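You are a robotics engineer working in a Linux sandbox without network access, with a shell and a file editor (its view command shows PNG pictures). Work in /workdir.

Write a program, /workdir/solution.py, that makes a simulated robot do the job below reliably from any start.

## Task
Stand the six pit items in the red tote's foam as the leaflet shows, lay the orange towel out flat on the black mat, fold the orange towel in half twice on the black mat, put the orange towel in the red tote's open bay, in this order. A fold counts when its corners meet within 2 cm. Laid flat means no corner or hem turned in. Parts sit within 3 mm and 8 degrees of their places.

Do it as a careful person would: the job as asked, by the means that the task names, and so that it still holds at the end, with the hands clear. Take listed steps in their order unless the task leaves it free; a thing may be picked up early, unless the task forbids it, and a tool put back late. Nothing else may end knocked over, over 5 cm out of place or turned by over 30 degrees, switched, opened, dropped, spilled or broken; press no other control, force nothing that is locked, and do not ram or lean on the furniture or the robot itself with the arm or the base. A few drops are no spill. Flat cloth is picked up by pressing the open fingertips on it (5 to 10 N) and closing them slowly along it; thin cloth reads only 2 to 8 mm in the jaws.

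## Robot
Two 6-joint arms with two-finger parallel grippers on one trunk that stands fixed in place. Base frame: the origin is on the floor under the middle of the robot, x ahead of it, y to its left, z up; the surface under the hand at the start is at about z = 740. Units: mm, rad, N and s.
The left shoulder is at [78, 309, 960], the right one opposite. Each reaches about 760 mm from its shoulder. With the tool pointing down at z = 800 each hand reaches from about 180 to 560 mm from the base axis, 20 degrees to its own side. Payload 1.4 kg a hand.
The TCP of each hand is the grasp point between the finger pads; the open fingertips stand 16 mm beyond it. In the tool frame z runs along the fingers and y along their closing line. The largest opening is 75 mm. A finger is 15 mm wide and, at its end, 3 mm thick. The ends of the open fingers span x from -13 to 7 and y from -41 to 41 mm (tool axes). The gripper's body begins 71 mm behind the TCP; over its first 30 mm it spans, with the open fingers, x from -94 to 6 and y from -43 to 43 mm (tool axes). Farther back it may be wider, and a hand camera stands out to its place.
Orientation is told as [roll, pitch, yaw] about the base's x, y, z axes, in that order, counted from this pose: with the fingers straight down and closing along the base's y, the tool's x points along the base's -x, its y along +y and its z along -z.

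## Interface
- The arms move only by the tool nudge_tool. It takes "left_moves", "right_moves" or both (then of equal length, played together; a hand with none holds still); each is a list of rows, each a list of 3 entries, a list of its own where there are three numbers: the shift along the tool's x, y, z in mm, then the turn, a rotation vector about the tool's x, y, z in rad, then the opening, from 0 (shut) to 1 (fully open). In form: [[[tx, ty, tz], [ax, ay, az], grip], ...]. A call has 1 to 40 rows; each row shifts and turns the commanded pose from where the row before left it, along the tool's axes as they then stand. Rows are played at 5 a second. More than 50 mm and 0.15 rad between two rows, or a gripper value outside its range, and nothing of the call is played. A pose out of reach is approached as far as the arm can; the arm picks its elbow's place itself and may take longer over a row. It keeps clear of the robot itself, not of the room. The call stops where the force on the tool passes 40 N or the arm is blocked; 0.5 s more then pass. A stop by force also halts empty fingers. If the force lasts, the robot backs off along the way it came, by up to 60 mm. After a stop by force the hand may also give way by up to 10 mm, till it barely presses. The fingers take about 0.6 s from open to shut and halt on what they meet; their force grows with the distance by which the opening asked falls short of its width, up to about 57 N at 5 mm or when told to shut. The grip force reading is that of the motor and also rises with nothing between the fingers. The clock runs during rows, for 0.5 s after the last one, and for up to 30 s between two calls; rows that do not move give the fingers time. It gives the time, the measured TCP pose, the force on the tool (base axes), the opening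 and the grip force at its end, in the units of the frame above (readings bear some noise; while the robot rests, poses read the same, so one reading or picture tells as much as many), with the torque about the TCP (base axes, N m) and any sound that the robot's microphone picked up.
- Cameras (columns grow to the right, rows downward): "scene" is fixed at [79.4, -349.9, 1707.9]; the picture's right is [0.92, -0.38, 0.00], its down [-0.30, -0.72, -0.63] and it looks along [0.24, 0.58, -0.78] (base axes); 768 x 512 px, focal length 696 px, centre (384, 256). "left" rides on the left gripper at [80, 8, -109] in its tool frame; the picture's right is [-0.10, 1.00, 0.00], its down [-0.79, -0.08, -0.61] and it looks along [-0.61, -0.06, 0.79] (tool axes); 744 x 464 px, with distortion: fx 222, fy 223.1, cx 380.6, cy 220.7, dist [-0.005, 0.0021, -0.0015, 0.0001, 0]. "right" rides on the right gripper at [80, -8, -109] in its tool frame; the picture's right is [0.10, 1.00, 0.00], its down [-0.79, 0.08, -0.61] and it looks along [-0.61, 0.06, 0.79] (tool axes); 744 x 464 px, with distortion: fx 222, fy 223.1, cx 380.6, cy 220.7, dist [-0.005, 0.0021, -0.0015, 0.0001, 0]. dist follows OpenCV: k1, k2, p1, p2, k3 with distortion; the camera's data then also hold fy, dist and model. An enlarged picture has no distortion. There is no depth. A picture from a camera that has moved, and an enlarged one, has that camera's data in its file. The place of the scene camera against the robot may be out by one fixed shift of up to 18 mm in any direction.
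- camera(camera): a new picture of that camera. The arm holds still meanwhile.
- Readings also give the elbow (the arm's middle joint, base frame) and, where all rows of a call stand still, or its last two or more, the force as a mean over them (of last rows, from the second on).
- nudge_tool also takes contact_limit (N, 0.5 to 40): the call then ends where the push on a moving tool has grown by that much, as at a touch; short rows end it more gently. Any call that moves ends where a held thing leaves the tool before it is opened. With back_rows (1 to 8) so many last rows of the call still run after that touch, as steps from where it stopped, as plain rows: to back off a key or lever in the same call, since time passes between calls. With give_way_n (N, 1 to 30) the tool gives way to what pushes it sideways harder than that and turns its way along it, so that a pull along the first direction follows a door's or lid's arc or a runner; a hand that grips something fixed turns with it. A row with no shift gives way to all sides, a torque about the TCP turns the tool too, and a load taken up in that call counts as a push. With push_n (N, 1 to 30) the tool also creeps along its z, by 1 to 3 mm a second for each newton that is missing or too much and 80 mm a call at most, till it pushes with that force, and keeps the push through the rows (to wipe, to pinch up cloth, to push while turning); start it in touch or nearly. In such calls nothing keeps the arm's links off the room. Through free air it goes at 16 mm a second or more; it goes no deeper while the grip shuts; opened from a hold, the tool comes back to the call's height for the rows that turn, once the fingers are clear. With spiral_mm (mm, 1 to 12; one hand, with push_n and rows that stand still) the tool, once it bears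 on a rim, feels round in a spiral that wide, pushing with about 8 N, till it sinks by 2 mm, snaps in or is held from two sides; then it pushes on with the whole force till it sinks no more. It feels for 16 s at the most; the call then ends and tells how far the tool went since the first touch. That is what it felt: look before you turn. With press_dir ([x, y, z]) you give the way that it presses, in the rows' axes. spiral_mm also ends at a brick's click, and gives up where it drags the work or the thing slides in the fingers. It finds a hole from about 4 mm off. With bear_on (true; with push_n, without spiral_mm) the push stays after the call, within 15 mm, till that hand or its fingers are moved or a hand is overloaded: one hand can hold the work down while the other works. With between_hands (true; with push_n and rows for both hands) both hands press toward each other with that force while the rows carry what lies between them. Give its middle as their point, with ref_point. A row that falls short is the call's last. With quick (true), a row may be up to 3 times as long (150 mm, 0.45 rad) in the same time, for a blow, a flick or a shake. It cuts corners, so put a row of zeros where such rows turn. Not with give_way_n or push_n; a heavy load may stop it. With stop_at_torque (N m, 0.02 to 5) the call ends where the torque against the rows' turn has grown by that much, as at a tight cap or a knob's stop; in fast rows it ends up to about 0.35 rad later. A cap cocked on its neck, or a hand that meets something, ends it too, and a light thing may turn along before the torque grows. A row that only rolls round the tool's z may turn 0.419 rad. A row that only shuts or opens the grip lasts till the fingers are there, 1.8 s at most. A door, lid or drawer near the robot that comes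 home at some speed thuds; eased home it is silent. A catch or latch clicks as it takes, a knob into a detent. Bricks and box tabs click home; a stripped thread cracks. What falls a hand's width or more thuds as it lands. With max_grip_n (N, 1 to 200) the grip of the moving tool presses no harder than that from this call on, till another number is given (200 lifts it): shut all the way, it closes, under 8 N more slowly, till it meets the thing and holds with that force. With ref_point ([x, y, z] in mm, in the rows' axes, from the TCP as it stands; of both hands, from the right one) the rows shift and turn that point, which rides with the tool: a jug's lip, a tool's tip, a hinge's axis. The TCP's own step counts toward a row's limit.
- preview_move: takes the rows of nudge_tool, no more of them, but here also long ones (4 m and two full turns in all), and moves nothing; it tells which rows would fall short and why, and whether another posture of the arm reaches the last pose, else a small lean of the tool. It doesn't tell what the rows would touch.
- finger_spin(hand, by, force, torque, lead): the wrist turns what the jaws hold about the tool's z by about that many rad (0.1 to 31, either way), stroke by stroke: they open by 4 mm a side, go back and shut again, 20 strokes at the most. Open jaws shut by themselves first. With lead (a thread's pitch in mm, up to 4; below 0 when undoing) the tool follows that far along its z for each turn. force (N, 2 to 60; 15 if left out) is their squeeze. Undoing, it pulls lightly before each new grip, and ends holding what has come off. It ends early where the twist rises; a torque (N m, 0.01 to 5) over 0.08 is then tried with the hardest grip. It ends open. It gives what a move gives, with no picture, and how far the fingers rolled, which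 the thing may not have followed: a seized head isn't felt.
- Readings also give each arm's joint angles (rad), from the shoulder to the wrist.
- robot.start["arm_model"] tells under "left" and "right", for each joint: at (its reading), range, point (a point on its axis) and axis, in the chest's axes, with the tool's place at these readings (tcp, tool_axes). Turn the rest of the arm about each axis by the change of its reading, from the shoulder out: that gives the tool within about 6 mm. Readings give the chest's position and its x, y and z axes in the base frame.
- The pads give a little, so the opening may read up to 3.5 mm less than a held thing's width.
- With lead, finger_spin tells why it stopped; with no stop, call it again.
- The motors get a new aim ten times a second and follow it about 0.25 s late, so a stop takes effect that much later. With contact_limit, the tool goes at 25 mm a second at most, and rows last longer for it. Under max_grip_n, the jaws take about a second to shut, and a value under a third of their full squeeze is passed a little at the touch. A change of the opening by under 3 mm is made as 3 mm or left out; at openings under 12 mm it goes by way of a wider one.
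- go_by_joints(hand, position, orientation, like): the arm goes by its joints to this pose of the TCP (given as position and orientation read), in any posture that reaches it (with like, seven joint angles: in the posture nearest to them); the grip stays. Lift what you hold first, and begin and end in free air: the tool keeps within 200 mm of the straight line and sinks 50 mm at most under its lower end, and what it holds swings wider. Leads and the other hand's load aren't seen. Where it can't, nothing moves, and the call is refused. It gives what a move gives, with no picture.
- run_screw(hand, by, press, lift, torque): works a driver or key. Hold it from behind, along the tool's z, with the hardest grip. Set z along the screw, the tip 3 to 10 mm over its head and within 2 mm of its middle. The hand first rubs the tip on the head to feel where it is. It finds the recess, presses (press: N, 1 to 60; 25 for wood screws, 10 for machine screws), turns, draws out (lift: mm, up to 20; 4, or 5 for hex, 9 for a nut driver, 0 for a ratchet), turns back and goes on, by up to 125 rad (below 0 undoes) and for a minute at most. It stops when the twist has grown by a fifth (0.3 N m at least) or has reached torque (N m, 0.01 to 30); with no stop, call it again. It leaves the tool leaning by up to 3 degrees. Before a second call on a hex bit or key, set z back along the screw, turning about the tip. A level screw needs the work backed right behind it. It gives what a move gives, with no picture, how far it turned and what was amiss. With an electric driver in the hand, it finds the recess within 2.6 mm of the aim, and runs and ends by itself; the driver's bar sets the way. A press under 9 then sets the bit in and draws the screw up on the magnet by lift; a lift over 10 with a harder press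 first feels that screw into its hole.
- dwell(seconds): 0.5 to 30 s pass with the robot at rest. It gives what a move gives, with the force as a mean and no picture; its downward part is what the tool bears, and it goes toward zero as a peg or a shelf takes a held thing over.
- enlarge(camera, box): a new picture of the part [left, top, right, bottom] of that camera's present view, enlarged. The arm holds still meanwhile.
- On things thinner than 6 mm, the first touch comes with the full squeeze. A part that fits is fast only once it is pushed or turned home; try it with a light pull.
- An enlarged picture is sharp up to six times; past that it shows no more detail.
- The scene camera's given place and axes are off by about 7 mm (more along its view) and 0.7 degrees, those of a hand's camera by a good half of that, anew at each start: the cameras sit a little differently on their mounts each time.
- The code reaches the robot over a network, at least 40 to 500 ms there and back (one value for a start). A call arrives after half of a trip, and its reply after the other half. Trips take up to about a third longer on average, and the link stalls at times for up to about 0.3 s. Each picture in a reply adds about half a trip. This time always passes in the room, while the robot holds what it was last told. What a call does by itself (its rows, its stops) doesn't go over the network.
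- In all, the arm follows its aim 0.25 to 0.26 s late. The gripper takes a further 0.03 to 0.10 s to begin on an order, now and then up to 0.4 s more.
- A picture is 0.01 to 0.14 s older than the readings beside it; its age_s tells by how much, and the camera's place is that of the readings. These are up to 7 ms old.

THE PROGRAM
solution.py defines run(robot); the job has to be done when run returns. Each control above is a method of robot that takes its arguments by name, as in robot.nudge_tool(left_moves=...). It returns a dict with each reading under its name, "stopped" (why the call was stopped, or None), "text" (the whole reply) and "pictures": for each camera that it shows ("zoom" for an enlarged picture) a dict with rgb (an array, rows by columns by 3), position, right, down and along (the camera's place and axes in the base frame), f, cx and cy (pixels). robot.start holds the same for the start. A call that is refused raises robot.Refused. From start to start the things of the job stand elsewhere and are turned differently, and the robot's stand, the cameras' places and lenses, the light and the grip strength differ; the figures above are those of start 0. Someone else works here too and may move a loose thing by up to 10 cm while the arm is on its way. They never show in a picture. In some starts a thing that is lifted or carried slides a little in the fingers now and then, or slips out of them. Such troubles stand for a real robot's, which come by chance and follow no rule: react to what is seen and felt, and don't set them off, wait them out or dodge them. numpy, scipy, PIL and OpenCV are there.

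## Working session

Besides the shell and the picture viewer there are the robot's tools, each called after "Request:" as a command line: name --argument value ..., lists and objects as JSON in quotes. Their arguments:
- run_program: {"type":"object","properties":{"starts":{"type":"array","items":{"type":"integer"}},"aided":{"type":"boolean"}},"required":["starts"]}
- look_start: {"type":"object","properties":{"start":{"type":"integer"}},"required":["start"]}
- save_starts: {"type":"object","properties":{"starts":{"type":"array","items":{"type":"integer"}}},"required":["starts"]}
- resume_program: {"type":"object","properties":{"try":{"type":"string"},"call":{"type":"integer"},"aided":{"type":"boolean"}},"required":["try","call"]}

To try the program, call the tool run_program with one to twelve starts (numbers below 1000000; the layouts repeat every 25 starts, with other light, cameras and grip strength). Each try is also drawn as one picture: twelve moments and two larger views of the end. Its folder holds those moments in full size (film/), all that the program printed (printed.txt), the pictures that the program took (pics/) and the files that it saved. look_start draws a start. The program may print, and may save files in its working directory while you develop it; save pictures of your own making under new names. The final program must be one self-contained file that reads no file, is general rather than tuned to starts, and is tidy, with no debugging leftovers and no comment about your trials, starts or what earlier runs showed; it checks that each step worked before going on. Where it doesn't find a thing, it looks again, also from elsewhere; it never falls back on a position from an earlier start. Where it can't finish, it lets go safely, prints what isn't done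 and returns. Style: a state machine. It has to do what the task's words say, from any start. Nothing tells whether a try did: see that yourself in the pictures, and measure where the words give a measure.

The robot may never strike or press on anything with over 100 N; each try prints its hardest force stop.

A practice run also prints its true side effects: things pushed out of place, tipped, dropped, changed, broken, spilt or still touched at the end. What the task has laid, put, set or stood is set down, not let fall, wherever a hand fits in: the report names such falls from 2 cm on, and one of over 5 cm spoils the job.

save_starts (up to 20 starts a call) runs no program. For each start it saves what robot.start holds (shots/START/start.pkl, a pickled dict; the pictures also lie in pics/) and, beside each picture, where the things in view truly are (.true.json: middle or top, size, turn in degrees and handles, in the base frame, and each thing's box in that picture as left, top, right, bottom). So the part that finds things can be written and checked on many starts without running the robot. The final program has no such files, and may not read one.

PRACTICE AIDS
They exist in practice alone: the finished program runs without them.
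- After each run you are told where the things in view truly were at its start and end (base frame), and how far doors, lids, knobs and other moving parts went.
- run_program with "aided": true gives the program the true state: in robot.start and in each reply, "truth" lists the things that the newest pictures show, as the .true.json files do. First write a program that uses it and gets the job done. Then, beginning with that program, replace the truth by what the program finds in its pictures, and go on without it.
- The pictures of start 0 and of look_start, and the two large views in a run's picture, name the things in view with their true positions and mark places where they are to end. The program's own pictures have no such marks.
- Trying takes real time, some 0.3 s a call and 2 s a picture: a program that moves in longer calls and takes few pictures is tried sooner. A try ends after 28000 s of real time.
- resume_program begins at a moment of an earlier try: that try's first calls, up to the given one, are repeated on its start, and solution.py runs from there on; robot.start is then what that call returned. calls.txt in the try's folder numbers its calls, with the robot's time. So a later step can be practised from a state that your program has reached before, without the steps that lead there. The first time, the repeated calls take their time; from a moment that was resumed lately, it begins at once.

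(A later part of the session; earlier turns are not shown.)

Request:
run_program --starts '[150,151,152,153,154,156,159,162,163,164,165,170]' --aided true

```text
start 150: the program ran to its end; ended at 791 s after 493 calls; force stops 0; side effects: none; picture: runs/089_start150/film.png
truly, at the start (base frame, mm): yellow oil bottle middle [277.0, 306.0, 781.0], turned 70.0 degrees; blue cleaner bottle middle [281.0, 365.0, 778.0], turned -3.0 degrees; clear wheel tube middle [353.0, 208.0, 766.0], turned -60.0 degrees; green battery tin middle [374.0, 275.0, 759.0], turned 177.0 degrees; purple step gauge middle [484.0, 342.0, 756.0], turned -124.0 degrees; pink grease pot middle [277.0, 222.0, 759.0], turned 105.0 degrees; orange towel middle [374.0, 511.0, 767.0], its own corners [[292.0, 547.0, 745.0], [392.0, 441.0, 745.0], [311.0, 493.0, 765.0], [467.0, 610.0, 750.0]], 22% lying open; black mat top [385.0, 410.0, 742.0], turned -90.0 degrees; red tote's open bay top [422.0, 20.0, 744.0], turned -90.0 degrees; red tote middle [375.0, 20.0, 754.0], turned -90.0 degrees; black motor box middle [290.0, -220.0, 758.0], turned 7.0 degrees; shipping label middle [458.0, -255.0, 815.0], turned -90.0 degrees; yellow wheel box middle [298.0, -295.0, 755.0], turned -4.0 degrees; label feeder middle [496.0, -255.0, 777.0], turned -90.0 degrees; pit kit leaflet middle [678.0, 169.0, 873.0], turned -95.0 degrees
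truly, at the end (base frame, mm): yellow oil bottle middle [261.0, 114.0, 793.0], turned 55.0 degrees; blue cleaner bottle middle [261.0, 64.0, 790.0], turned -62.0 degrees; clear wheel tube middle [261.0, 10.0, 778.0], turned -104.0 degrees; green battery tin middle [263.0, -56.0, 771.0], turned 90.0 degrees; purple step gauge middle [303.0, 57.0, 768.0], turned -90.0 degrees; pink grease pot middle [304.0, -37.0, 771.0], turned 59.0 degrees; orange towel middle [420.0, 35.0, 756.0], its own corners [[356.0, 132.0, 760.0], [352.0, 127.0, 752.0], [349.0, 121.0, 747.0], [351.0, 125.0, 764.0]], 27% lying open; red tote's open bay top [428.0, 23.0, 744.0], turned -90.0 degrees; red tote middle [382.0, 23.0, 754.0], turned -90.0 degrees; pit kit leaflet middle [678.0, 169.0, 873.0], turned -95.0 degrees; white shell box middle [345.0, -380.0, 774.0], turned 0.0 degrees; yellow wheel box middle [298.0, -295.0, 755.0], turned -4.0 degrees; black motor box middle [290.0, -220.0, 758.0], turned 7.0 degrees; brown carton left bottom flap middle [295.0, -525.0, 748.0], turned to 0.0 degrees (shut 90.0, open 0.0); brown carton front bottom flap middle [291.0, -560.0, 742.0], turned to 0.0 degrees (shut 90.0, open 0.0); shipping label middle [458.0, -255.0, 815.0], turned -90.0 degrees
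truly, parts that move: brown carton left bottom flap turns from 90 (shut) to 0 (open) degrees: 0 at the start, 0 to 0 on the way, 0 at the end; brown carton front bottom flap turns from 90 (shut) to 0 (open) degrees: 0 at the start, 0 to 0 on the way, 0 at the end; brown carton left wall turns from 90 (shut) to 0 (open) degrees: 2 at the start, 2 to 2 on the way, 2 at the end; second window handle turns from 0 (shut) to 90 (open) degrees: 0 at the start, 0 to 0 on the way, 0 at the end
Setback: the right hand does not hold the towel.
The pit kit is packed.
real 1586 s

start 151: the program ran to its end; ended at 1582 s after 898 calls; force stops 0; side effects: none; picture: runs/089_start151/film.png
truly, at the start (base frame, mm): yellow oil bottle middle [413.0, 93.0, 781.0], turned 48.0 degrees; blue cleaner bottle middle [525.0, 49.0, 778.0], turned -31.0 degrees; clear wheel tube middle [455.0, 0.0, 766.0], turned -134.0 degrees; green battery tin middle [492.0, 180.0, 759.0], turned -11.0 degrees; purple step gauge middle [408.0, 18.0, 756.0], turned -91.0 degrees; pink grease pot middle [289.0, 36.0, 759.0], turned -20.0 degrees; orange towel middle [433.0, 266.0, 767.0], its own corners [[349.0, 308.0, 745.0], [451.0, 195.0, 745.0], [368.0, 248.0, 761.0], [529.0, 362.0, 749.0]], 22% lying open; black mat top [435.0, 160.0, 742.0], turned -90.0 degrees; red tote's open bay top [471.0, -230.0, 744.0], turned -90.0 degrees; red tote middle [425.0, -230.0, 754.0], turned -90.0 degrees
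truly, at the end (base frame, mm): yellow oil bottle middle [305.0, -139.0, 793.0], turned 108.0 degrees; blue cleaner bottle middle [306.0, -189.0, 790.0], turned -167.0 degrees; clear wheel tube middle [305.0, -242.0, 778.0], turned -164.0 degrees; green battery tin middle [306.0, -308.0, 771.0], turned 90.0 degrees; purple step gauge middle [348.0, -195.0, 768.0], turned -90.0 degrees; pink grease pot middle [347.0, -290.0, 771.0], turned -80.0 degrees; orange towel middle [455.0, -232.0, 756.0], its own corners [[388.0, -139.0, 753.0], [389.0, -134.0, 762.0], [389.0, -144.0, 766.0], [385.0, -144.0, 748.0]], 27% lying open; black mat top [435.0, 160.0, 742.0], turned -90.0 degrees; red tote's open bay top [472.0, -230.0, 744.0], turned -90.0 degrees; red tote middle [426.0, -230.0, 754.0], turned -90.0 degrees; shipping label middle [508.0, -505.0, 815.0], turned -90.0 degrees; label feeder middle [546.0, -505.0, 777.0], turned -90.0 degrees; black motor box middle [340.0, -470.0, 758.0], turned 7.0 degrees; yellow wheel box middle [348.0, -545.0, 755.0], turned -4.0 degrees; pit kit leaflet middle [790.0, -152.0, 873.0], turned -96.0 degrees; white shell box middle [395.0, -630.0, 774.0], turned 0.0 degrees
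truly, parts that move: second window sash turns from 0 (shut) to 80 (open) degrees: 0 at the start, 0 to 0 on the way, 0 at the end
Setback: the purple step gauge sits badly in the fingers.
Setback: the blue cleaner bottle sits badly in the fingers.
Setback: the corners of the fold do not meet.
Setback: the right hand does not hold the towel.
Setback: the right hand does not hold the towel.
The pit kit is packed.
real 2793 s

start 152: the program ran to its end; ended at 1772 s after 971 calls; force stops 0; side effects: none; picture: runs/089_start152/film.png
truly, at the start (base frame, mm): yellow oil bottle middle [331.0, 49.0, 781.0], turned -98.0 degrees; blue cleaner bottle middle [533.0, 77.0, 778.0], turned 140.0 degrees; clear wheel tube middle [435.0, 94.0, 766.0], turned -50.0 degrees; green battery tin middle [536.0, 157.0, 759.0], turned -40.0 degrees; purple step gauge middle [372.0, 60.0, 756.0], turned -88.0 degrees; pink grease pot middle [284.0, -58.0, 759.0], turned 54.0 degrees; orange towel middle [460.0, 268.0, 768.0], its own corners [[373.0, 310.0, 745.0], [477.0, 198.0, 745.0], [396.0, 250.0, 769.0], [551.0, 367.0, 746.0]], 22% lying open; black mat top [435.0, 160.0, 742.0], turned -90.0 degrees; red tote's open bay top [471.0, -230.0, 744.0], turned -90.0 degrees; red tote middle [425.0, -230.0, 754.0], turned -90.0 degrees
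truly, at the end (base frame, mm): yellow oil bottle middle [307.0, -144.0, 793.0], turned -116.0 degrees; blue cleaner bottle middle [304.0, -193.0, 790.0], turned 106.0 degrees; clear wheel tube middle [302.0, -247.0, 778.0], turned -67.0 degrees; green battery tin middle [299.0, -313.0, 771.0], turned 87.0 degrees; purple step gauge middle [347.0, -203.0, 768.0], turned -93.0 degrees; pink grease pot middle [342.0, -298.0, 771.0], turned 6.0 degrees; orange towel middle [363.0, -17.0, 762.0], its own corners [[357.0, -37.0, 776.0], [325.0, -74.0, 743.0], [391.0, 52.0, 747.0], [365.0, -103.0, 757.0]], 23% lying open; black mat top [435.0, 160.0, 742.0], turned -90.0 degrees; red tote's open bay top [469.0, -244.0, 744.0], turned -93.0 degrees; red tote middle [423.0, -241.0, 754.0], turned -93.0 degrees; black motor box middle [340.0, -470.0, 758.0], turned 7.0 degrees; pit kit leaflet middle [797.0, -78.0, 873.0], turned -89.0 degrees
truly, parts that move: second window sash turns from 0 (shut) to 80 (open) degrees: 0 at the start, 0 to 0 on the way, 0 at the end
Setback: the corners of the fold do not meet.
Setback: the fingers got only the upper layer.
Setback: the corners of the fold do not meet.
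Not done: lay the towel flat; fold the towel; fold the towel again; put the towel in the bay.
real 3404 s

start 153: the program ran to its end; ended at 1755 s after 1032 calls; force stops 0; side effects: none; picture: runs/089_start153/film.png
truly, at the start (base frame, mm): yellow oil bottle middle [509.0, 101.0, 781.0], turned -39.0 degrees; blue cleaner bottle middle [441.0, 123.0, 778.0], turned 15.0 degrees; clear wheel tube middle [567.0, 47.0, 766.0], turned -61.0 degrees; green battery tin middle [308.0, 168.0, 759.0], turned 118.0 degrees; purple step gauge middle [334.0, -5.0, 756.0], turned 116.0 degrees; pink grease pot middle [354.0, 104.0, 759.0], turned -4.0 degrees; orange towel middle [467.0, 226.0, 769.0], its own corners [[385.0, 270.0, 745.0], [477.0, 152.0, 745.0], [413.0, 222.0, 804.0], [565.0, 315.0, 745.0]], 21% lying open; black mat top [435.0, 160.0, 742.0], turned -90.0 degrees; red tote's open bay top [471.0, -230.0, 744.0], turned -90.0 degrees; red tote middle [425.0, -230.0, 754.0], turned -90.0 degrees
truly, at the end (base frame, mm): yellow oil bottle middle [306.0, -143.0, 793.0], turned -12.0 degrees; blue cleaner bottle middle [305.0, -194.0, 790.0], turned 21.0 degrees; clear wheel tube middle [302.0, -247.0, 778.0], turned -22.0 degrees; green battery tin middle [300.0, -312.0, 771.0], turned -92.0 degrees; purple step gauge middle [347.0, -202.0, 768.0], turned -92.0 degrees; pink grease pot middle [344.0, -296.0, 771.0], turned -62.0 degrees; orange towel middle [473.0, -224.0, 756.0], its own corners [[430.0, -119.0, 767.0], [434.0, -115.0, 763.0], [429.0, -116.0, 747.0], [421.0, -132.0, 767.0]], 26% lying open; black mat top [435.0, 160.0, 742.0], turned -90.0 degrees; red tote's open bay top [470.0, -241.0, 744.0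], turned -92.0 degrees; red tote middle [423.0, -239.0, 754.0], turned -92.0 degrees; shipping label middle [508.0, -505.0, 815.0], turned -90.0 degrees; black motor box middle [340.0, -470.0, 758.0], turned 7.0 degrees; label feeder middle [546.0, -505.0, 777.0], turned -90.0 degrees; yellow wheel box middle [348.0, -545.0, 755.0], turned -4.0 degrees; pit kit leaflet middle [739.0, -164.0, 873.0], turned -87.0 degrees; white shell box middle [395.0, -630.0, 774.0], turned 0.0 degrees
truly, parts that move: second window sash turns from 0 (shut) to 80 (open) degrees: 0 at the start, 0 to 0 on the way, 0 at the end
Setback: the blue cleaner bottle is not seated.
Setback: the blue cleaner bottle is not where it was seen.
Setback: the corners of the fold do not meet.
Setback: the corners of the fold do not meet.
The pit kit is packed.
real 3142 s

start 154: the program ran to its end; ended at 745 s after 423 calls; force stops 0; side effects: none; picture: runs/089_start154/film.png
truly, at the start (base frame, mm): yellow oil bottle middle [398.0, 262.0, 781.0], turned 93.0 degrees; blue cleaner bottle middle [275.0, 307.0, 778.0], turned -126.0 degrees; clear wheel tube middle [500.0, 234.0, 766.0], turned -123.0 degrees; green battery tin middle [432.0, 339.0, 759.0], turned 46.0 degrees; purple step gauge middle [295.0, 365.0, 756.0], turned 3.0 degrees; pink grease pot middle [347.0, 231.0, 759.0], turned -23.0 degrees; orange towel middle [374.0, 511.0, 767.0], its own corners [[292.0, 547.0, 745.0], [392.0, 441.0, 745.0], [311.0, 493.0, 765.0], [467.0, 610.0, 750.0]], 22% lying open; black mat top [385.0, 410.0, 742.0], turned -90.0 degrees; red tote's open bay top [422.0, 20.0, 744.0], turned -90.0 degrees; red tote middle [375.0, 20.0, 754.0], turned -90.0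 degrees; black motor box middle [290.0, -220.0, 758.0], turned 7.0 degrees; shipping label middle [458.0, -255.0, 815.0], turned -90.0 degrees; yellow wheel box middle [298.0, -295.0, 755.0], turned -4.0 degrees; label feeder middle [496.0, -255.0, 777.0], turned -90.0 degrees
truly, at the end (base frame, mm): blue cleaner bottle middle [260.0, 61.0, 790.0], turned -169.0 degrees; clear wheel tube middle [260.0, 7.0, 778.0], turned -168.0 degrees; green battery tin middle [261.0, -59.0, 771.0], turned -89.0 degrees; purple step gauge middle [302.0, 56.0, 768.0], turned -89.0 degrees; pink grease pot middle [302.0, -40.0, 771.0], turned 8.0 degrees; orange towel middle [418.0, 29.0, 756.0], its own corners [[349.0, 120.0, 747.0], [346.0, 113.0, 763.0], [346.0, 109.0, 757.0], [357.0, 132.0, 752.0]], 26% lying open; black mat top [385.0, 410.0, 742.0], turned -90.0 degrees; red tote's open bay top [427.0, 22.0, 744.0], turned -89.0 degrees; red tote middle [380.0, 21.0, 754.0], turned -89.0 degrees; shipping label middle [458.0, -255.0, 815.0], turned -90.0 degrees; label feeder middle [496.0, -255.0, 777.0], turned -90.0 degrees; black motor box middle [290.0, -220.0, 758.0], turned 7.0 degrees; pit kit leaflet middle [677.0, 166.0, 873.0], turned -87.0 degrees; yellow wheel box middle [298.0, -295.0, 755.0], turned -4.0 degrees; white shell box middle [345.0, -380.0, 774.0], turned 0.0 degrees
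truly, parts that move: brown carton left wall turns from 90 (shut) to 0 (open) degrees: 2 at the start, 2 to 2 on the way, 2 at the end; brown carton left top flap turns from 90 (shut) to 0 (open) degrees: 0 at the start, 0 to 0 on the way, 0 at the end; brown carton left bottom flap turns from 90 (shut) to 0 (open) degrees: 0 at the start, 0 to 0 on the way, 0 at the end; brown carton front bottom flap turns from 90 (shut) to 0 (open) degrees: 0 at the start, 0 to 0 on the way, 0 at the end; brown carton front top flap turns from 90 (shut) to 0 (open) degrees: 0 at the start, 0 to 0 on the way, 0 at the end
The pit kit is packed.
real 1552 s

start 156: the program ran to its end; ended at 908 s after 552 calls; force stops 0; side effects: none; picture: runs/089_start156/film.png
truly, at the start (base frame, mm): yellow oil bottle middle [468.0, -137.0, 781.0], turned 44.0 degrees; blue cleaner bottle middle [479.0, -77.0, 778.0], turned -105.0 degrees; clear wheel tube middle [402.0, -82.0, 766.0], turned -17.0 degrees; green battery tin middle [443.0, -27.0, 759.0], turned -45.0 degrees; purple step gauge middle [341.0, -36.0, 756.0], turned 45.0 degrees; pink grease pot middle [556.0, -104.0, 759.0], turned -19.0 degrees; orange towel middle [626.0, 98.0, 767.0], its own corners [[593.0, 181.0, 745.0], [589.0, 35.0, 745.0], [568.0, 129.0, 765.0], [761.0, 102.0, 750.0]], 22% lying open; black mat top [562.0, 18.0, 742.0], turned -135.0 degrees; red tote's open bay top [312.0, -284.0, 744.0], turned -135.0 degrees; red tote middle [279.0, -251.0, 754.0], turned -135.0 degrees; pit kit leaflet middle [575.0, -389.0, 873.0], turned -131.0 degrees; shipping label middle [144.0, -504.0, 815.0], turned -135.0 degrees
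truly, at the end (base frame, mm): yellow oil bottle middle [288.0, -116.0, 793.0], turned 179.0 degrees; blue cleaner bottle middle [252.0, -152.0, 790.0], turned -16.0 degrees; clear wheel tube middle [214.0, -190.0, 778.0], turned -33.0 degrees; green battery tin middle [168.0, -237.0, 771.0], turned 45.0 degrees; purple step gauge middle [278.0, -187.0, 768.0], turned -135.0 degrees; pink grease pot middle [210.0, -253.0, 771.0], turned 100.0 degrees; orange towel middle [344.0, -290.0, 756.0], its own corners [[359.0, -184.0, 764.0], [368.0, -177.0, 747.0], [365.0, -179.0, 753.0], [379.0, -174.0, 752.0]], 27% lying open; black mat top [562.0, 18.0, 742.0], turned -135.0 degrees; red tote's open bay top [341.0, -299.0, 744.0], turned -135.0 degrees; red tote middle [308.0, -267.0, 754.0], turned -135.0 degrees; shipping label middle [144.0, -504.0, 815.0], turned -135.0 degrees; label feeder middle [171.0, -531.0, 777.0], turned -135.0 degrees; pit kit leaflet middle [575.0, -389.0, 873.0], turned -131.0 degrees; white shell box middle [-25.0, -513.0, 774.0], turned -45.0 degrees
The pit kit is packed.
real 1603 s

start 159: the program ran to its end; ended at 931 s after 564 calls; force stops 0; side effects: none; picture: runs/089_start159/film.png
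truly, at the start (base frame, mm): yellow oil bottle middle [516.0, -78.0, 781.0], turned 30.0 degrees; blue cleaner bottle middle [446.0, -113.0, 778.0], turned -125.0 degrees; clear wheel tube middle [436.0, 63.0, 766.0], turned 22.0 degrees; green battery tin middle [528.0, -18.0, 759.0], turned -42.0 degrees; purple step gauge middle [347.0, -32.0, 756.0], turned -122.0 degrees; pink grease pot middle [405.0, -61.0, 759.0], turned -141.0 degrees; orange towel middle [626.0, 98.0, 767.0], its own corners [[593.0, 181.0, 745.0], [589.0, 35.0, 745.0], [568.0, 129.0, 765.0], [761.0, 101.0, 750.0]], 22% lying open; black mat top [562.0, 18.0, 742.0], turned -135.0 degrees; red tote's open bay top [312.0, -284.0, 744.0], turned -135.0 degrees; red tote middle [279.0, -251.0, 754.0], turned -135.0 degrees
truly, at the end (base frame, mm): yellow oil bottle middle [289.0, -112.0, 793.0], turned -46.0 degrees; blue cleaner bottle middle [253.0, -147.0, 790.0], turned -94.0 degrees; clear wheel tube middle [215.0, -186.0, 778.0], turned -23.0 degrees; green battery tin middle [167.0, -232.0, 771.0], turned 45.0 degrees; purple step gauge middle [278.0, -183.0, 768.0], turned -136.0 degrees; pink grease pot middle [210.0, -250.0, 771.0], turned -142.0 degrees; orange towel middle [326.0, -295.0, 756.0], its own corners [[348.0, -182.0, 765.0], [341.0, -179.0, 751.0], [334.0, -179.0, 748.0], [336.0, -187.0, 770.0]], 27% lying open; black mat top [562.0, 18.0, 742.0], turned -135.0 degrees; red tote's open bay top [340.0, -296.0, 744.0], turned -135.0 degrees; red tote middle [308.0, -263.0, 754.0], turned -135.0 degrees; shipping label middle [144.0, -504.0, 815.0], turned -135.0 degrees; label feeder middle [170.0, -531.0, 777.0], turned -135.0 degrees; pit kit leaflet middle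 [669.0, -394.0, 873.0], turned -132.0 degrees
Setback: the left arm fell short (stopped in row 1 (right hand): the held thing left the tool; the commanded pose is now the measured one).
Setback: the right hand does not hold the towel.
Setback: the right hand does not hold the towel.
The pit kit is packed.
real 1543 s

start 162: the program ran to its end; ended at 821 s after 443 calls; force stops 0; side effects: none; picture: runs/089_start162/film.png
truly, at the start (base frame, mm): yellow oil bottle middle [522.0, 83.0, 781.0], turned -64.0 degrees; blue cleaner bottle middle [415.0, 115.0, 778.0], turned -91.0 degrees; clear wheel tube middle [547.0, 0.0, 766.0], turned -122.0 degrees; green battery tin middle [401.0, 41.0, 759.0], turned 177.0 degrees; purple step gauge middle [373.0, -43.0, 757.0], turned 172.0 degrees; pink grease pot middle [657.0, 134.0, 759.0], turned -145.0 degrees; orange towel middle [544.0, 270.0, 767.0], its own corners [[461.0, 312.0, 745.0], [560.0, 199.0, 745.0], [480.0, 254.0, 768.0], [639.0, 365.0, 753.0]], 22% lying open; black mat top [535.0, 160.0, 742.0], turned -90.0 degrees; red tote's open bay top [571.0, -230.0, 744.0], turned -90.0 degrees; red tote middle [525.0, -230.0, 754.0], turned -90.0 degrees
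truly, at the end (base frame, mm): yellow oil bottle middle [406.0, -137.0, 793.0], turned -95.0 degrees; blue cleaner bottle middle [406.0, -186.0, 790.0], turned -124.0 degrees; clear wheel tube middle [404.0, -240.0, 778.0], turned -137.0 degrees; green battery tin middle [404.0, -306.0, 771.0], turned 90.0 degrees; purple step gauge middle [447.0, -194.0, 768.0], turned -91.0 degrees; pink grease pot middle [447.0, -289.0, 771.0], turned 137.0 degrees; orange towel middle [561.0, -224.0, 755.0], its own corners [[498.0, -130.0, 747.0], [496.0, -140.0, 767.0], [497.0, -126.0, 761.0], [494.0, -128.0, 752.0]], 26% lying open; black mat top [535.0, 160.0, 742.0], turned -90.0 degrees; red tote's open bay top [571.0, -230.0, 744.0], turned -91.0 degrees; red tote middle [525.0, -229.0, 754.0], turned -91.0 degrees; shipping label middle [608.0, -505.0, 815.0], turned -90.0 degrees; label feeder middle [646.0, -505.0, 777.0], turned -90.0 degrees; pit kit leaflet middle [876.0, -86.0, 873.0], turned -89.0 degrees
truly, parts that move: second window sash turns from 0 (shut) to 80 (open) degrees: 0 at the start, 0 to 0 on the way, 0 at the end
Setback: the right hand does not get the towel's corner.
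The pit kit is packed.
real 1489 s

start 163: the program ran to its end; ended at 841 s after 476 calls; force stops 0; side effects: none; picture: runs/089_start163/film.png
truly, at the start (base frame, mm): yellow oil bottle middle [401.0, -118.0, 781.0], turned -67.0 degrees; blue cleaner bottle middle [475.0, -156.0, 778.0], turned -69.0 degrees; clear wheel tube middle [430.0, -252.0, 766.0], turned -56.0 degrees; green battery tin middle [634.0, -163.0, 759.0], turned -132.0 degrees; purple step gauge middle [498.0, -80.0, 756.0], turned 131.0 degrees; pink grease pot middle [486.0, -276.0, 759.0], turned 135.0 degrees; orange towel middle [626.0, -44.0, 767.0], its own corners [[593.0, 39.0, 745.0], [589.0, -106.0, 745.0], [568.0, -13.0, 765.0], [761.0, -40.0, 750.0]], 22% lying open; black mat top [562.0, -124.0, 742.0], turned -135.0 degrees; red tote's open bay top [312.0, -425.0, 744.0], turned -135.0 degrees; red tote middle [279.0, -392.0, 754.0], turned -135.0 degrees; pit kit leaflet middle [585.0, -607.0, 873.0], turned -132.0 degrees; shipping label middle [144.0, -646.0, 815.0], turned -135.0 degrees; label feeder middle [170.0, -672.0, 777.0], turned -135.0 degrees
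truly, at the end (base frame, mm): yellow oil bottle middle [287.0, -256.0, 793.0], turned -84.0 degrees; blue cleaner bottle middle [251.0, -292.0, 790.0], turned -84.0 degrees; clear wheel tube middle [212.0, -329.0, 778.0], turned -27.0 degrees; purple step gauge middle [275.0, -327.0, 768.0], turned -135.0 degrees; pink grease pot middle [208.0, -394.0, 771.0], turned 120.0 degrees; orange towel middle [343.0, -421.0, 756.0], its own corners [[345.0, -311.0, 753.0], [368.0, -309.0, 759.0], [368.0, -310.0, 748.0], [359.0, -310.0, 767.0]], 26% lying open; black mat top [562.0, -124.0, 742.0], turned -135.0 degrees; red tote's open bay top [338.0, -440.0, 744.0], turned -135.0 degrees; red tote middle [306.0, -407.0, 754.0], turned -135.0 degrees; shipping label middle [144.0, -646.0, 815.0], turned -135.0 degrees; label feeder middle [170.0, -672.0, 777.0], turned -135.0 degrees; pit kit leaflet middle [585.0, -607.0, 873.0], turned -132.0 degrees
truly, parts that move: second window handle turns from 0 (shut) to 90 (open) degrees: 0 at the start, 0 to 0 on the way, 0 at the end
Setback: the right hand does not hold the towel.
The pit kit is packed.
real 1436 s

start 164: the program ran to its end; ended at 949 s after 573 calls; force stops 0; side effects: none; picture: runs/089_start164/film.png
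truly, at the start (base frame, mm): yellow oil bottle middle [531.0, 49.0, 781.0], turned 57.0 degrees; blue cleaner bottle middle [443.0, 7.0, 778.0], turned 1.0 degrees; clear wheel tube middle [421.0, 168.0, 766.0], turned 63.0 degrees; green battery tin middle [557.0, 152.0, 759.0], turned -42.0 degrees; purple step gauge middle [338.0, 11.0, 756.0], turned 28.0 degrees; pink grease pot middle [446.0, 85.0, 759.0], turned -35.0 degrees; orange towel middle [488.0, 307.0, 767.0], its own corners [[401.0, 343.0, 745.0], [510.0, 238.0, 745.0], [424.0, 279.0, 765.0], [575.0, 411.0, 750.0]], 22% lying open; black mat top [485.0, 210.0, 742.0], turned -90.0 degrees; red tote's open bay top [521.0, -180.0, 744.0], turned -90.0 degrees; red tote middle [475.0, -180.0, 754.0], turned -90.0 degrees; black motor box middle [390.0, -420.0, 758.0], turned 7.0 degrees
truly, at the end (base frame, mm): yellow oil bottle middle [350.0, -77.0, 793.0], turned 8.0 degrees; blue cleaner bottle middle [348.0, -127.0, 790.0], turned -19.0 degrees; clear wheel tube middle [345.0, -180.0, 778.0], turned 17.0 degrees; green battery tin middle [342.0, -246.0, 771.0], turned -93.0 degrees; purple step gauge middle [390.0, -135.0, 768.0], turned -93.0 degrees; pink grease pot middle [385.0, -231.0, 771.0], turned -66.0 degrees; orange towel middle [499.0, -179.0, 756.0], its own corners [[439.0, -81.0, 762.0], [437.0, -82.0, 753.0], [434.0, -82.0, 747.0], [435.0, -89.0, 765.0]], 26% lying open; black mat top [485.0, 210.0, 742.0], turned -90.0 degrees; red tote's open bay top [512.0, -176.0, 744.0], turned -93.0 degrees; red tote middle [466.0, -174.0, 754.0], turned -93.0 degrees; black motor box middle [390.0, -420.0, 758.0], turned 7.0 degrees; shipping label middle [558.0, -455.0, 815.0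], turned -90.0 degrees; label feeder middle [596.0, -455.0, 777.0], turned -90.0 degrees; pit kit leaflet middle [768.0, -100.0, 873.0], turned -93.0 degrees; yellow wheel box middle [398.0, -495.0, 755.0], turned -4.0 degrees
truly, parts that move: second window sash turns from 0 (shut) to 80 (open) degrees: 0 at the start, 0 to 0 on the way, 0 at the end
Setback: the right arm fell short (stopped in row 8 (right hand): the held thing left the tool; the commanded pose is now the measured one).
The pit kit is packed.
real 1800 s

start 165: the program ran to its end; ended at 1898 s after 1004 calls; force stops 0; side effects: none; picture: runs/089_start165/film.png
truly, at the start (base frame, mm): yellow oil bottle middle [396.0, 13.0, 781.0], turned -159.0 degrees; blue cleaner bottle middle [287.0, 155.0, 778.0], turned 130.0 degrees; clear wheel tube middle [504.0, 9.0, 766.0], turned -54.0 degrees; green battery tin middle [305.0, -3.0, 759.0], turned 90.0 degrees; purple step gauge middle [400.0, 111.0, 756.0], turned -40.0 degrees; pink grease pot middle [321.0, 73.0, 759.0], turned -103.0 degrees; orange towel middle [351.0, 302.0, 768.0], its own corners [[266.0, 341.0, 745.0], [369.0, 232.0, 745.0], [288.0, 283.0, 767.0], [444.0, 395.0, 745.0]], 22% lying open; black mat top [385.0, 210.0, 742.0], turned -90.0 degrees; red tote's open bay top [421.0, -180.0, 744.0], turned -90.0 degrees; black motor box middle [290.0, -420.0, 758.0], turned 7.0 degrees; shipping label middle [458.0, -455.0, 815.0], turned -90.0 degrees; yellow wheel box middle [298.0, -495.0, 755.0], turned -4.0 degrees; white shell box middle [345.0, -580.0, 774.0], turned 0.0 degrees; label feeder middle [496.0, -455.0, 777.0], turned -90.0 degrees; red tote middle [375.0, -180.0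, 754.0], turned -90.0 degrees; brown carton left bottom flap middle [295.0, -725.0, 748.0], turned to 0.0 degrees (shut 90.0, open 0.0)
truly, at the end (base frame, mm): yellow oil bottle middle [255.0, -93.0, 793.0], turned -163.0 degrees; blue cleaner bottle middle [251.0, -143.0, 790.0], turned 95.0 degrees; green battery tin middle [242.0, -261.0, 771.0], turned -95.0 degrees; orange towel middle [369.0, 96.0, 768.0], its own corners [[410.0, 73.0, 758.0], [372.0, 58.0, 745.0], [333.0, 63.0, 745.0], [330.0, 84.0, 775.0]], 20% lying open; black mat top [385.0, 210.0, 742.0], turned -90.0 degrees; red tote's open bay top [414.0, -198.0, 744.0], turned -95.0 degrees; red tote middle [368.0, -194.0, 754.0], turned -95.0 degrees; pit kit leaflet middle [709.0, -62.0, 873.0], turned -98.0 degrees
truly, parts that move: brown carton left bottom flap turns from 90 (shut) to 0 (open) degrees: 0 at the start, 0 to 0 on the way, 0 at the end; second window sash turns from 0 (shut) to 80 (open) degrees: 0 at the start, 0 to 0 on the way, 0 at the end; second window handle turns from 0 (shut) to 90 (open) degrees: 0 at the start, 0 to 0 on the way, 0 at the end
Setback: the right arm fell short (stopped in row 11 (right hand): the held thing left the tool; the commanded pose is now the measured one).
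Setback: the green battery tin slipped.
Setback: the corners of the fold do not meet.
Setback: the right hand does not hold the towel.
Setback: the right hand does not hold the towel.
Setback: the right hand does not hold the towel.
Setback: the right arm fell short (out of reach).
Not done: lay the towel flat; fold the towel; fold the towel again; put the towel in the bay.
real 3411 s

start 170: the program ran to its end; ended at 1745 s after 962 calls; force stops 0; side effects: none; picture: runs/089_start170/film.png
truly, at the start (base frame, mm): yellow oil bottle middle [543.0, -394.0, 781.0], turned -125.0 degrees; blue cleaner bottle middle [449.0, -311.0, 778.0], turned -6.0 degrees; clear wheel tube middle [299.0, -308.0, 766.0], turned 149.0 degrees; green battery tin middle [365.0, -380.0, 759.0], turned -121.0 degrees; purple step gauge middle [352.0, -235.0, 756.0], turned -132.0 degrees; pink grease pot middle [437.0, -438.0, 759.0], turned 127.0 degrees; orange towel middle [524.0, -179.0, 767.0], its own corners [[483.0, -95.0, 745.0], [493.0, -245.0, 745.0], [463.0, -153.0, 766.0], [659.0, -166.0, 754.0]], 22% lying open; black mat top [491.0, -265.0, 742.0], turned -135.0 degrees; red tote's open bay top [242.0, -567.0, 744.0], turned -135.0 degrees; red tote middle [209.0, -534.0, 754.0], turned -135.0 degrees; black motor box middle [-21.0, -643.0, 758.0], turned -38.0 degrees; shipping label middle [73.0, -787.0, 815.0], turned -135.0 degrees; label feeder middle [100.0, -814.0, 777.0], turned -135.0 degrees; yellow wheel box middle [-68.0, -702.0, 755.0], turned -49.0 degrees; white shell box middle [-95.0, -796.0, 774.0], turned -45.0 degrees; pit kit leaflet middle [559.0, -622.0, 873.0], turned -144.0 degrees
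truly, at the end (base frame, mm): yellow oil bottle middle [223.0, -386.0, 793.0], turned 146.0 degrees; blue cleaner bottle middle [188.0, -423.0, 790.0], turned -5.0 degrees; clear wheel tube middle [151.0, -461.0, 778.0], turned 60.0 degrees; green battery tin middle [106.0, -509.0, 771.0], turned 46.0 degrees; purple step gauge middle [215.0, -456.0, 768.0], turned -133.0 degrees; pink grease pot middle [149.0, -525.0, 771.0], turned 70.0 degrees; orange towel middle [503.0, -191.0, 748.0], its own corners [[488.0, -335.0, 763.0], [287.0, -145.0, 725.0], [492.0, 42.0, 743.0], [629.0, -187.0, 745.0]], 80% lying open; black mat top [491.0, -265.0, 742.0], turned -135.0 degrees; red tote's open bay top [280.0, -568.0, 744.0], turned -134.0 degrees; pit kit leaflet middle [559.0, -622.0, 873.0], turned -144.0 degrees; red tote middle [247.0, -536.0, 754.0], turned -134.0 degrees
Setback: the corners of the fold do not meet.
Setback: the towel has been moved.
Setback: the corners of the fold do not meet.
Not done: lay the towel flat; fold the towel; fold the towel again; put the towel in the bay.
real 3353 s
```

```bash
cd /workdir/dev; for r in ../runs/089_*; do echo "== ${r##*/}"; grep -E "GAP|Setback: the (corners|fingers|towel)|STATE (take_end|take_ridge)|PINCH" $r/log.txt | awk '/STATE take_end|STATE take_ridge/{p=1;next} /PINCH/{if(p)print; p=0; next} {print}' | sed 's/, /,/g;s/\.\([] ]\)/\1/g;s/  */ /g;s/tips.*//;s/survey //' | cut -c1-110; done
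```

```text
== 089_start150
 GAP pairs [[2,21,1],[3,3,6]] at [ -53 -235 10]
 PINCH left [ -9 -211] closing 93.0 lean 12.0 width 6.8 
 GAP 14 [[2,5,5],[6,13,14],[2,5,18]] at [-75 138 3]
 PINCH right [ 3 -32] closing 92.0 lean 12.0 width 6.0 
 GAP 13 [[3,6,5],[7,11,13],[2,4,17]] at [ -36 -289 5]
== 089_start151
 GAP pairs [[0,13,5],[0,-6,5]] at [ -27 -211 6]
 PINCH left [ 17 -182] closing 94.0 lean 18.0 width 7.8 
 GAP 22 [[0,-7,6],[3,15,14],[-2,-3,16]] at [-60 170 3]
Setback: the corners of the fold do not meet.
 GAP pairs [[-4,16,4],[6,3,4]] at [ -82 -184 5]
 PINCH left [ -35 -159] closing 85.0 lean 0.0 width 8.3 
 GAP 10 [[4,4,4],[7,7,15],[10,-3,18]] at [-51 204 5]
 PINCH right [-1 23] closing 82.0 lean 0.0 width 0.0 
 GAP 10 [[4,4,4],[7,7,15],[10,-3,18]] at [-51 204 5]
 PINCH right [-3 24] closing 82.0 lean 0.0 width 0.0 
 GAP 10 [[4,4,4],[7,7,15],[10,-3,18]] at [-51 204 5]
 PINCH right [-0 27] closing 83.0 lean 0.0 width 8.3 
 GAP 10 [[3,5,5],[4,10,14],[4,0,18]] at [ -50 -304 6]
== 089_start152
 GAP pairs [[-1,8,5],[0,-3,9]] at [ -43 -223 7]
 PINCH left [ -1 -194] closing 95.0 lean 18.0 width 6.8 
 GAP 16 [[0,-3,6],[3,13,14],[0,-3,27]] at [-82 158 3]
Setback: the corners of the fold do not meet.
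 GAP pairs [[-5,5,7],[-1,-6,5]] at [ -49 -216 4]
 PINCH left [ -9 -188] closing 95.0 lean 12.0 width 4.1 
Setback: the fingers got only the upper layer.
 GAP pairs [[-3,-5,4],[-2,-6,5]] at [ -50 -220 3]
 PINCH left [ -8 -198] closing 94.0 lean 18.0 width 8.3 
 GAP 22 [[-1,-7,6],[3,15,17],[3,-3,24]] at [-86 154 3]
Setback: the corners of the fold do not meet.
== 089_start153
 GAP pairs [[-5,9,3],[-5,-5,4]] at [ -55 -215 4]
 PINCH left [ -16 -188] closing 94.0 lean 12.0 width 7.7 
 GAP 25 [[-5,-5,3],[-3,20,20],[1,4,24]] at [-83 165 3]
Setback: the corners of the fold do not meet.
 GAP pairs [[1,5,6],[1,-3,6]] at [ -59 -208 7]
 PINCH left [ -13 -184] closing 93.0 lean 12.0 width 7.7 
 GAP 14 [[0,-1,6],[3,13,10],[-2,2,22]] at [-82 171 3]
Setback: the corners of the fold do not meet.
 GAP pairs [[-5,19,4],[2,1,5]] at [ -42 -205 4]
 PINCH left [ 3 -178] closing 93.0 lean 12.0 width 8.3 
 GAP 8 [[2,4,7],[-3,-3,17],[0,-4,23]] at [-64 188 3]
 PINCH right [10 16] closing 93.0 lean 0.0 width 4.2 
 GAP 21 [[5,1,16],[1,-3,20],[-8,-16,20]] at [ -6 -276 5]
== 089_start154
 GAP pairs [[-4,20,15],[4,3,7]] at [ -36 -228 14]
 PINCH left [ 5 -204] closing 99.0 lean 0.0 width 7.0 
 GAP 21 [[3,5,5],[-4,-15,11],[0,-6,12]] at [-92 147 3]
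 PINCH left [ -0 -15] closing 99.0 lean 12.0 width 5.1 
 GAP 25 [[8,12,5],[-3,-11,10],[-3,-7,16]] at [ -36 -290 5]
== 089_start156
 GAP pairs [[2,25,4],[-3,-7,5]] at [ -85 -187 6]
 PINCH left [ -39 -167] closing 85.0 lean 41.0 width 7.1 
 GAP 22 [[-2,-7,5],[8,7,6],[1,-14,17]] at [-62 189 3]
 PINCH right [-9 7] closing 84.0 lean -3.0 width 8.5 
 GAP 22 [[5,10,5],[-1,-4,6],[-2,-11,17]] at [ 1 -275 5]
== 089_start159
 GAP pairs [[4,20,6],[8,5,1]] at [ -91 -196 3]
 PINCH left [ -45 -176] closing 90.0 lean 29.0 width 6.9 
 GAP 14 [[8,6,1],[13,7,21],[9,0,27]] at [-85 181 6]
 PINCH right [-18 4] closing 87.0 lean -3.0 width 0.0 
 GAP 14 [[8,6,1],[13,7,21],[9,0,27]] at [-85 181 6]
 PINCH right [-21 5] closing 86.0 lean -3.0 width 0.0 
 GAP 14 [[8,6,1],[13,7,21],[9,0,27]] at [-85 181 6]
 PINCH right [-21 5] closing 86.0 lean -3.0 width 8.7 
 GAP 14 [[5,5,3],[12,8,17],[7,-4,22]] at [ -22 -301 6]
== 089_start162
 GAP pairs [[-5,10,4],[-5,-7,13]] at [ -54 -210 4]
 PINCH left [ -9 -180] closing 94.0 lean 29.0 width 8.4 
 GAP 8 [[-4,-2,5],[-4,0,14],[0,-7,22]] at [-80 177 4]
 PINCH right [-2 4] closing 94.0 lean 6.0 width 4.0 
 GAP 14 [[-4,2,5],[-1,4,14],[-2,-10,20]] at [ -37 -290 5]
== 089_start163
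 GAP pairs [[5,16,6],[-2,-1,12]] at [-135 -177 8]
 PINCH left [ -85 -159] closing 87.0 lean 35.0 width 7.0 
 GAP 22 [[-14,-18,3],[-2,-1,12],[-1,-2,18]] at [-122 203 7]
 PINCH right [-65 28] closing 90.0 lean 0.0 width 0.0 
 GAP 22 [[-14,-18,3],[-2,-1,12],[-1,-2,18]] at [-122 203 7]
 PINCH right [-63 29] closing 89.0 lean 0.0 width 5.5 
 GAP 23 [[-15,-17,5],[0,1,11],[-6,-6,19]] at [ -6 -269 6]
== 089_start164
 GAP pairs [[-2,12,4],[4,-3,8]] at [ -87 -212 5]
 PINCH left [ -42 -187] closing 92.0 lean 6.0 width 8.7 
 GAP 8 [[4,-2,6],[7,0,18],[4,-7,20]] at [-103 171 3]
 PINCH right [-31 -4] closing 90.0 lean 0.0 width 8.0 
 GAP 8 [[3,0,6],[5,1,15],[1,-7,18]] at [ -51 -292 5]
== 089_start165
 GAP pairs [[1,1,6],[-5,-5,2]] at [ -40 -193 3]
 PINCH left [ 7 -173] closing 87.0 lean 0.0 width 7.6 
 GAP 28 [[-6,-5,4],[-2,5,16],[4,22,18]] at [-20 185 3]
Setback: the corners of the fold do not meet.
== 089_start170
 GAP pairs [[2,16,7],[1,-10,9]] at [-141 -164 3]
 PINCH left [-102 -142] closing 88.0 lean 41.0 width 7.8 
 GAP 19 [[3,-3,6],[9,-17,32],[15,-11,34]] at [-127 228 3]
Setback: the corners of the fold do not meet.
 GAP pairs [[4,10,7],[12,-3,3]] at [-133 -171 3]
Setback: the towel has been moved.
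 GAP pairs [[4,10,7],[12,-3,3]] at [-133 -171 3]
 PINCH right [ -86 -150] closing 90.0 lean -24.0 width 10.1 
 GAP 17 [[12,0,5],[16,7,15],[5,-7,16]] at [-132 221 4]
Setback: the corners of the fold do not meet.
```

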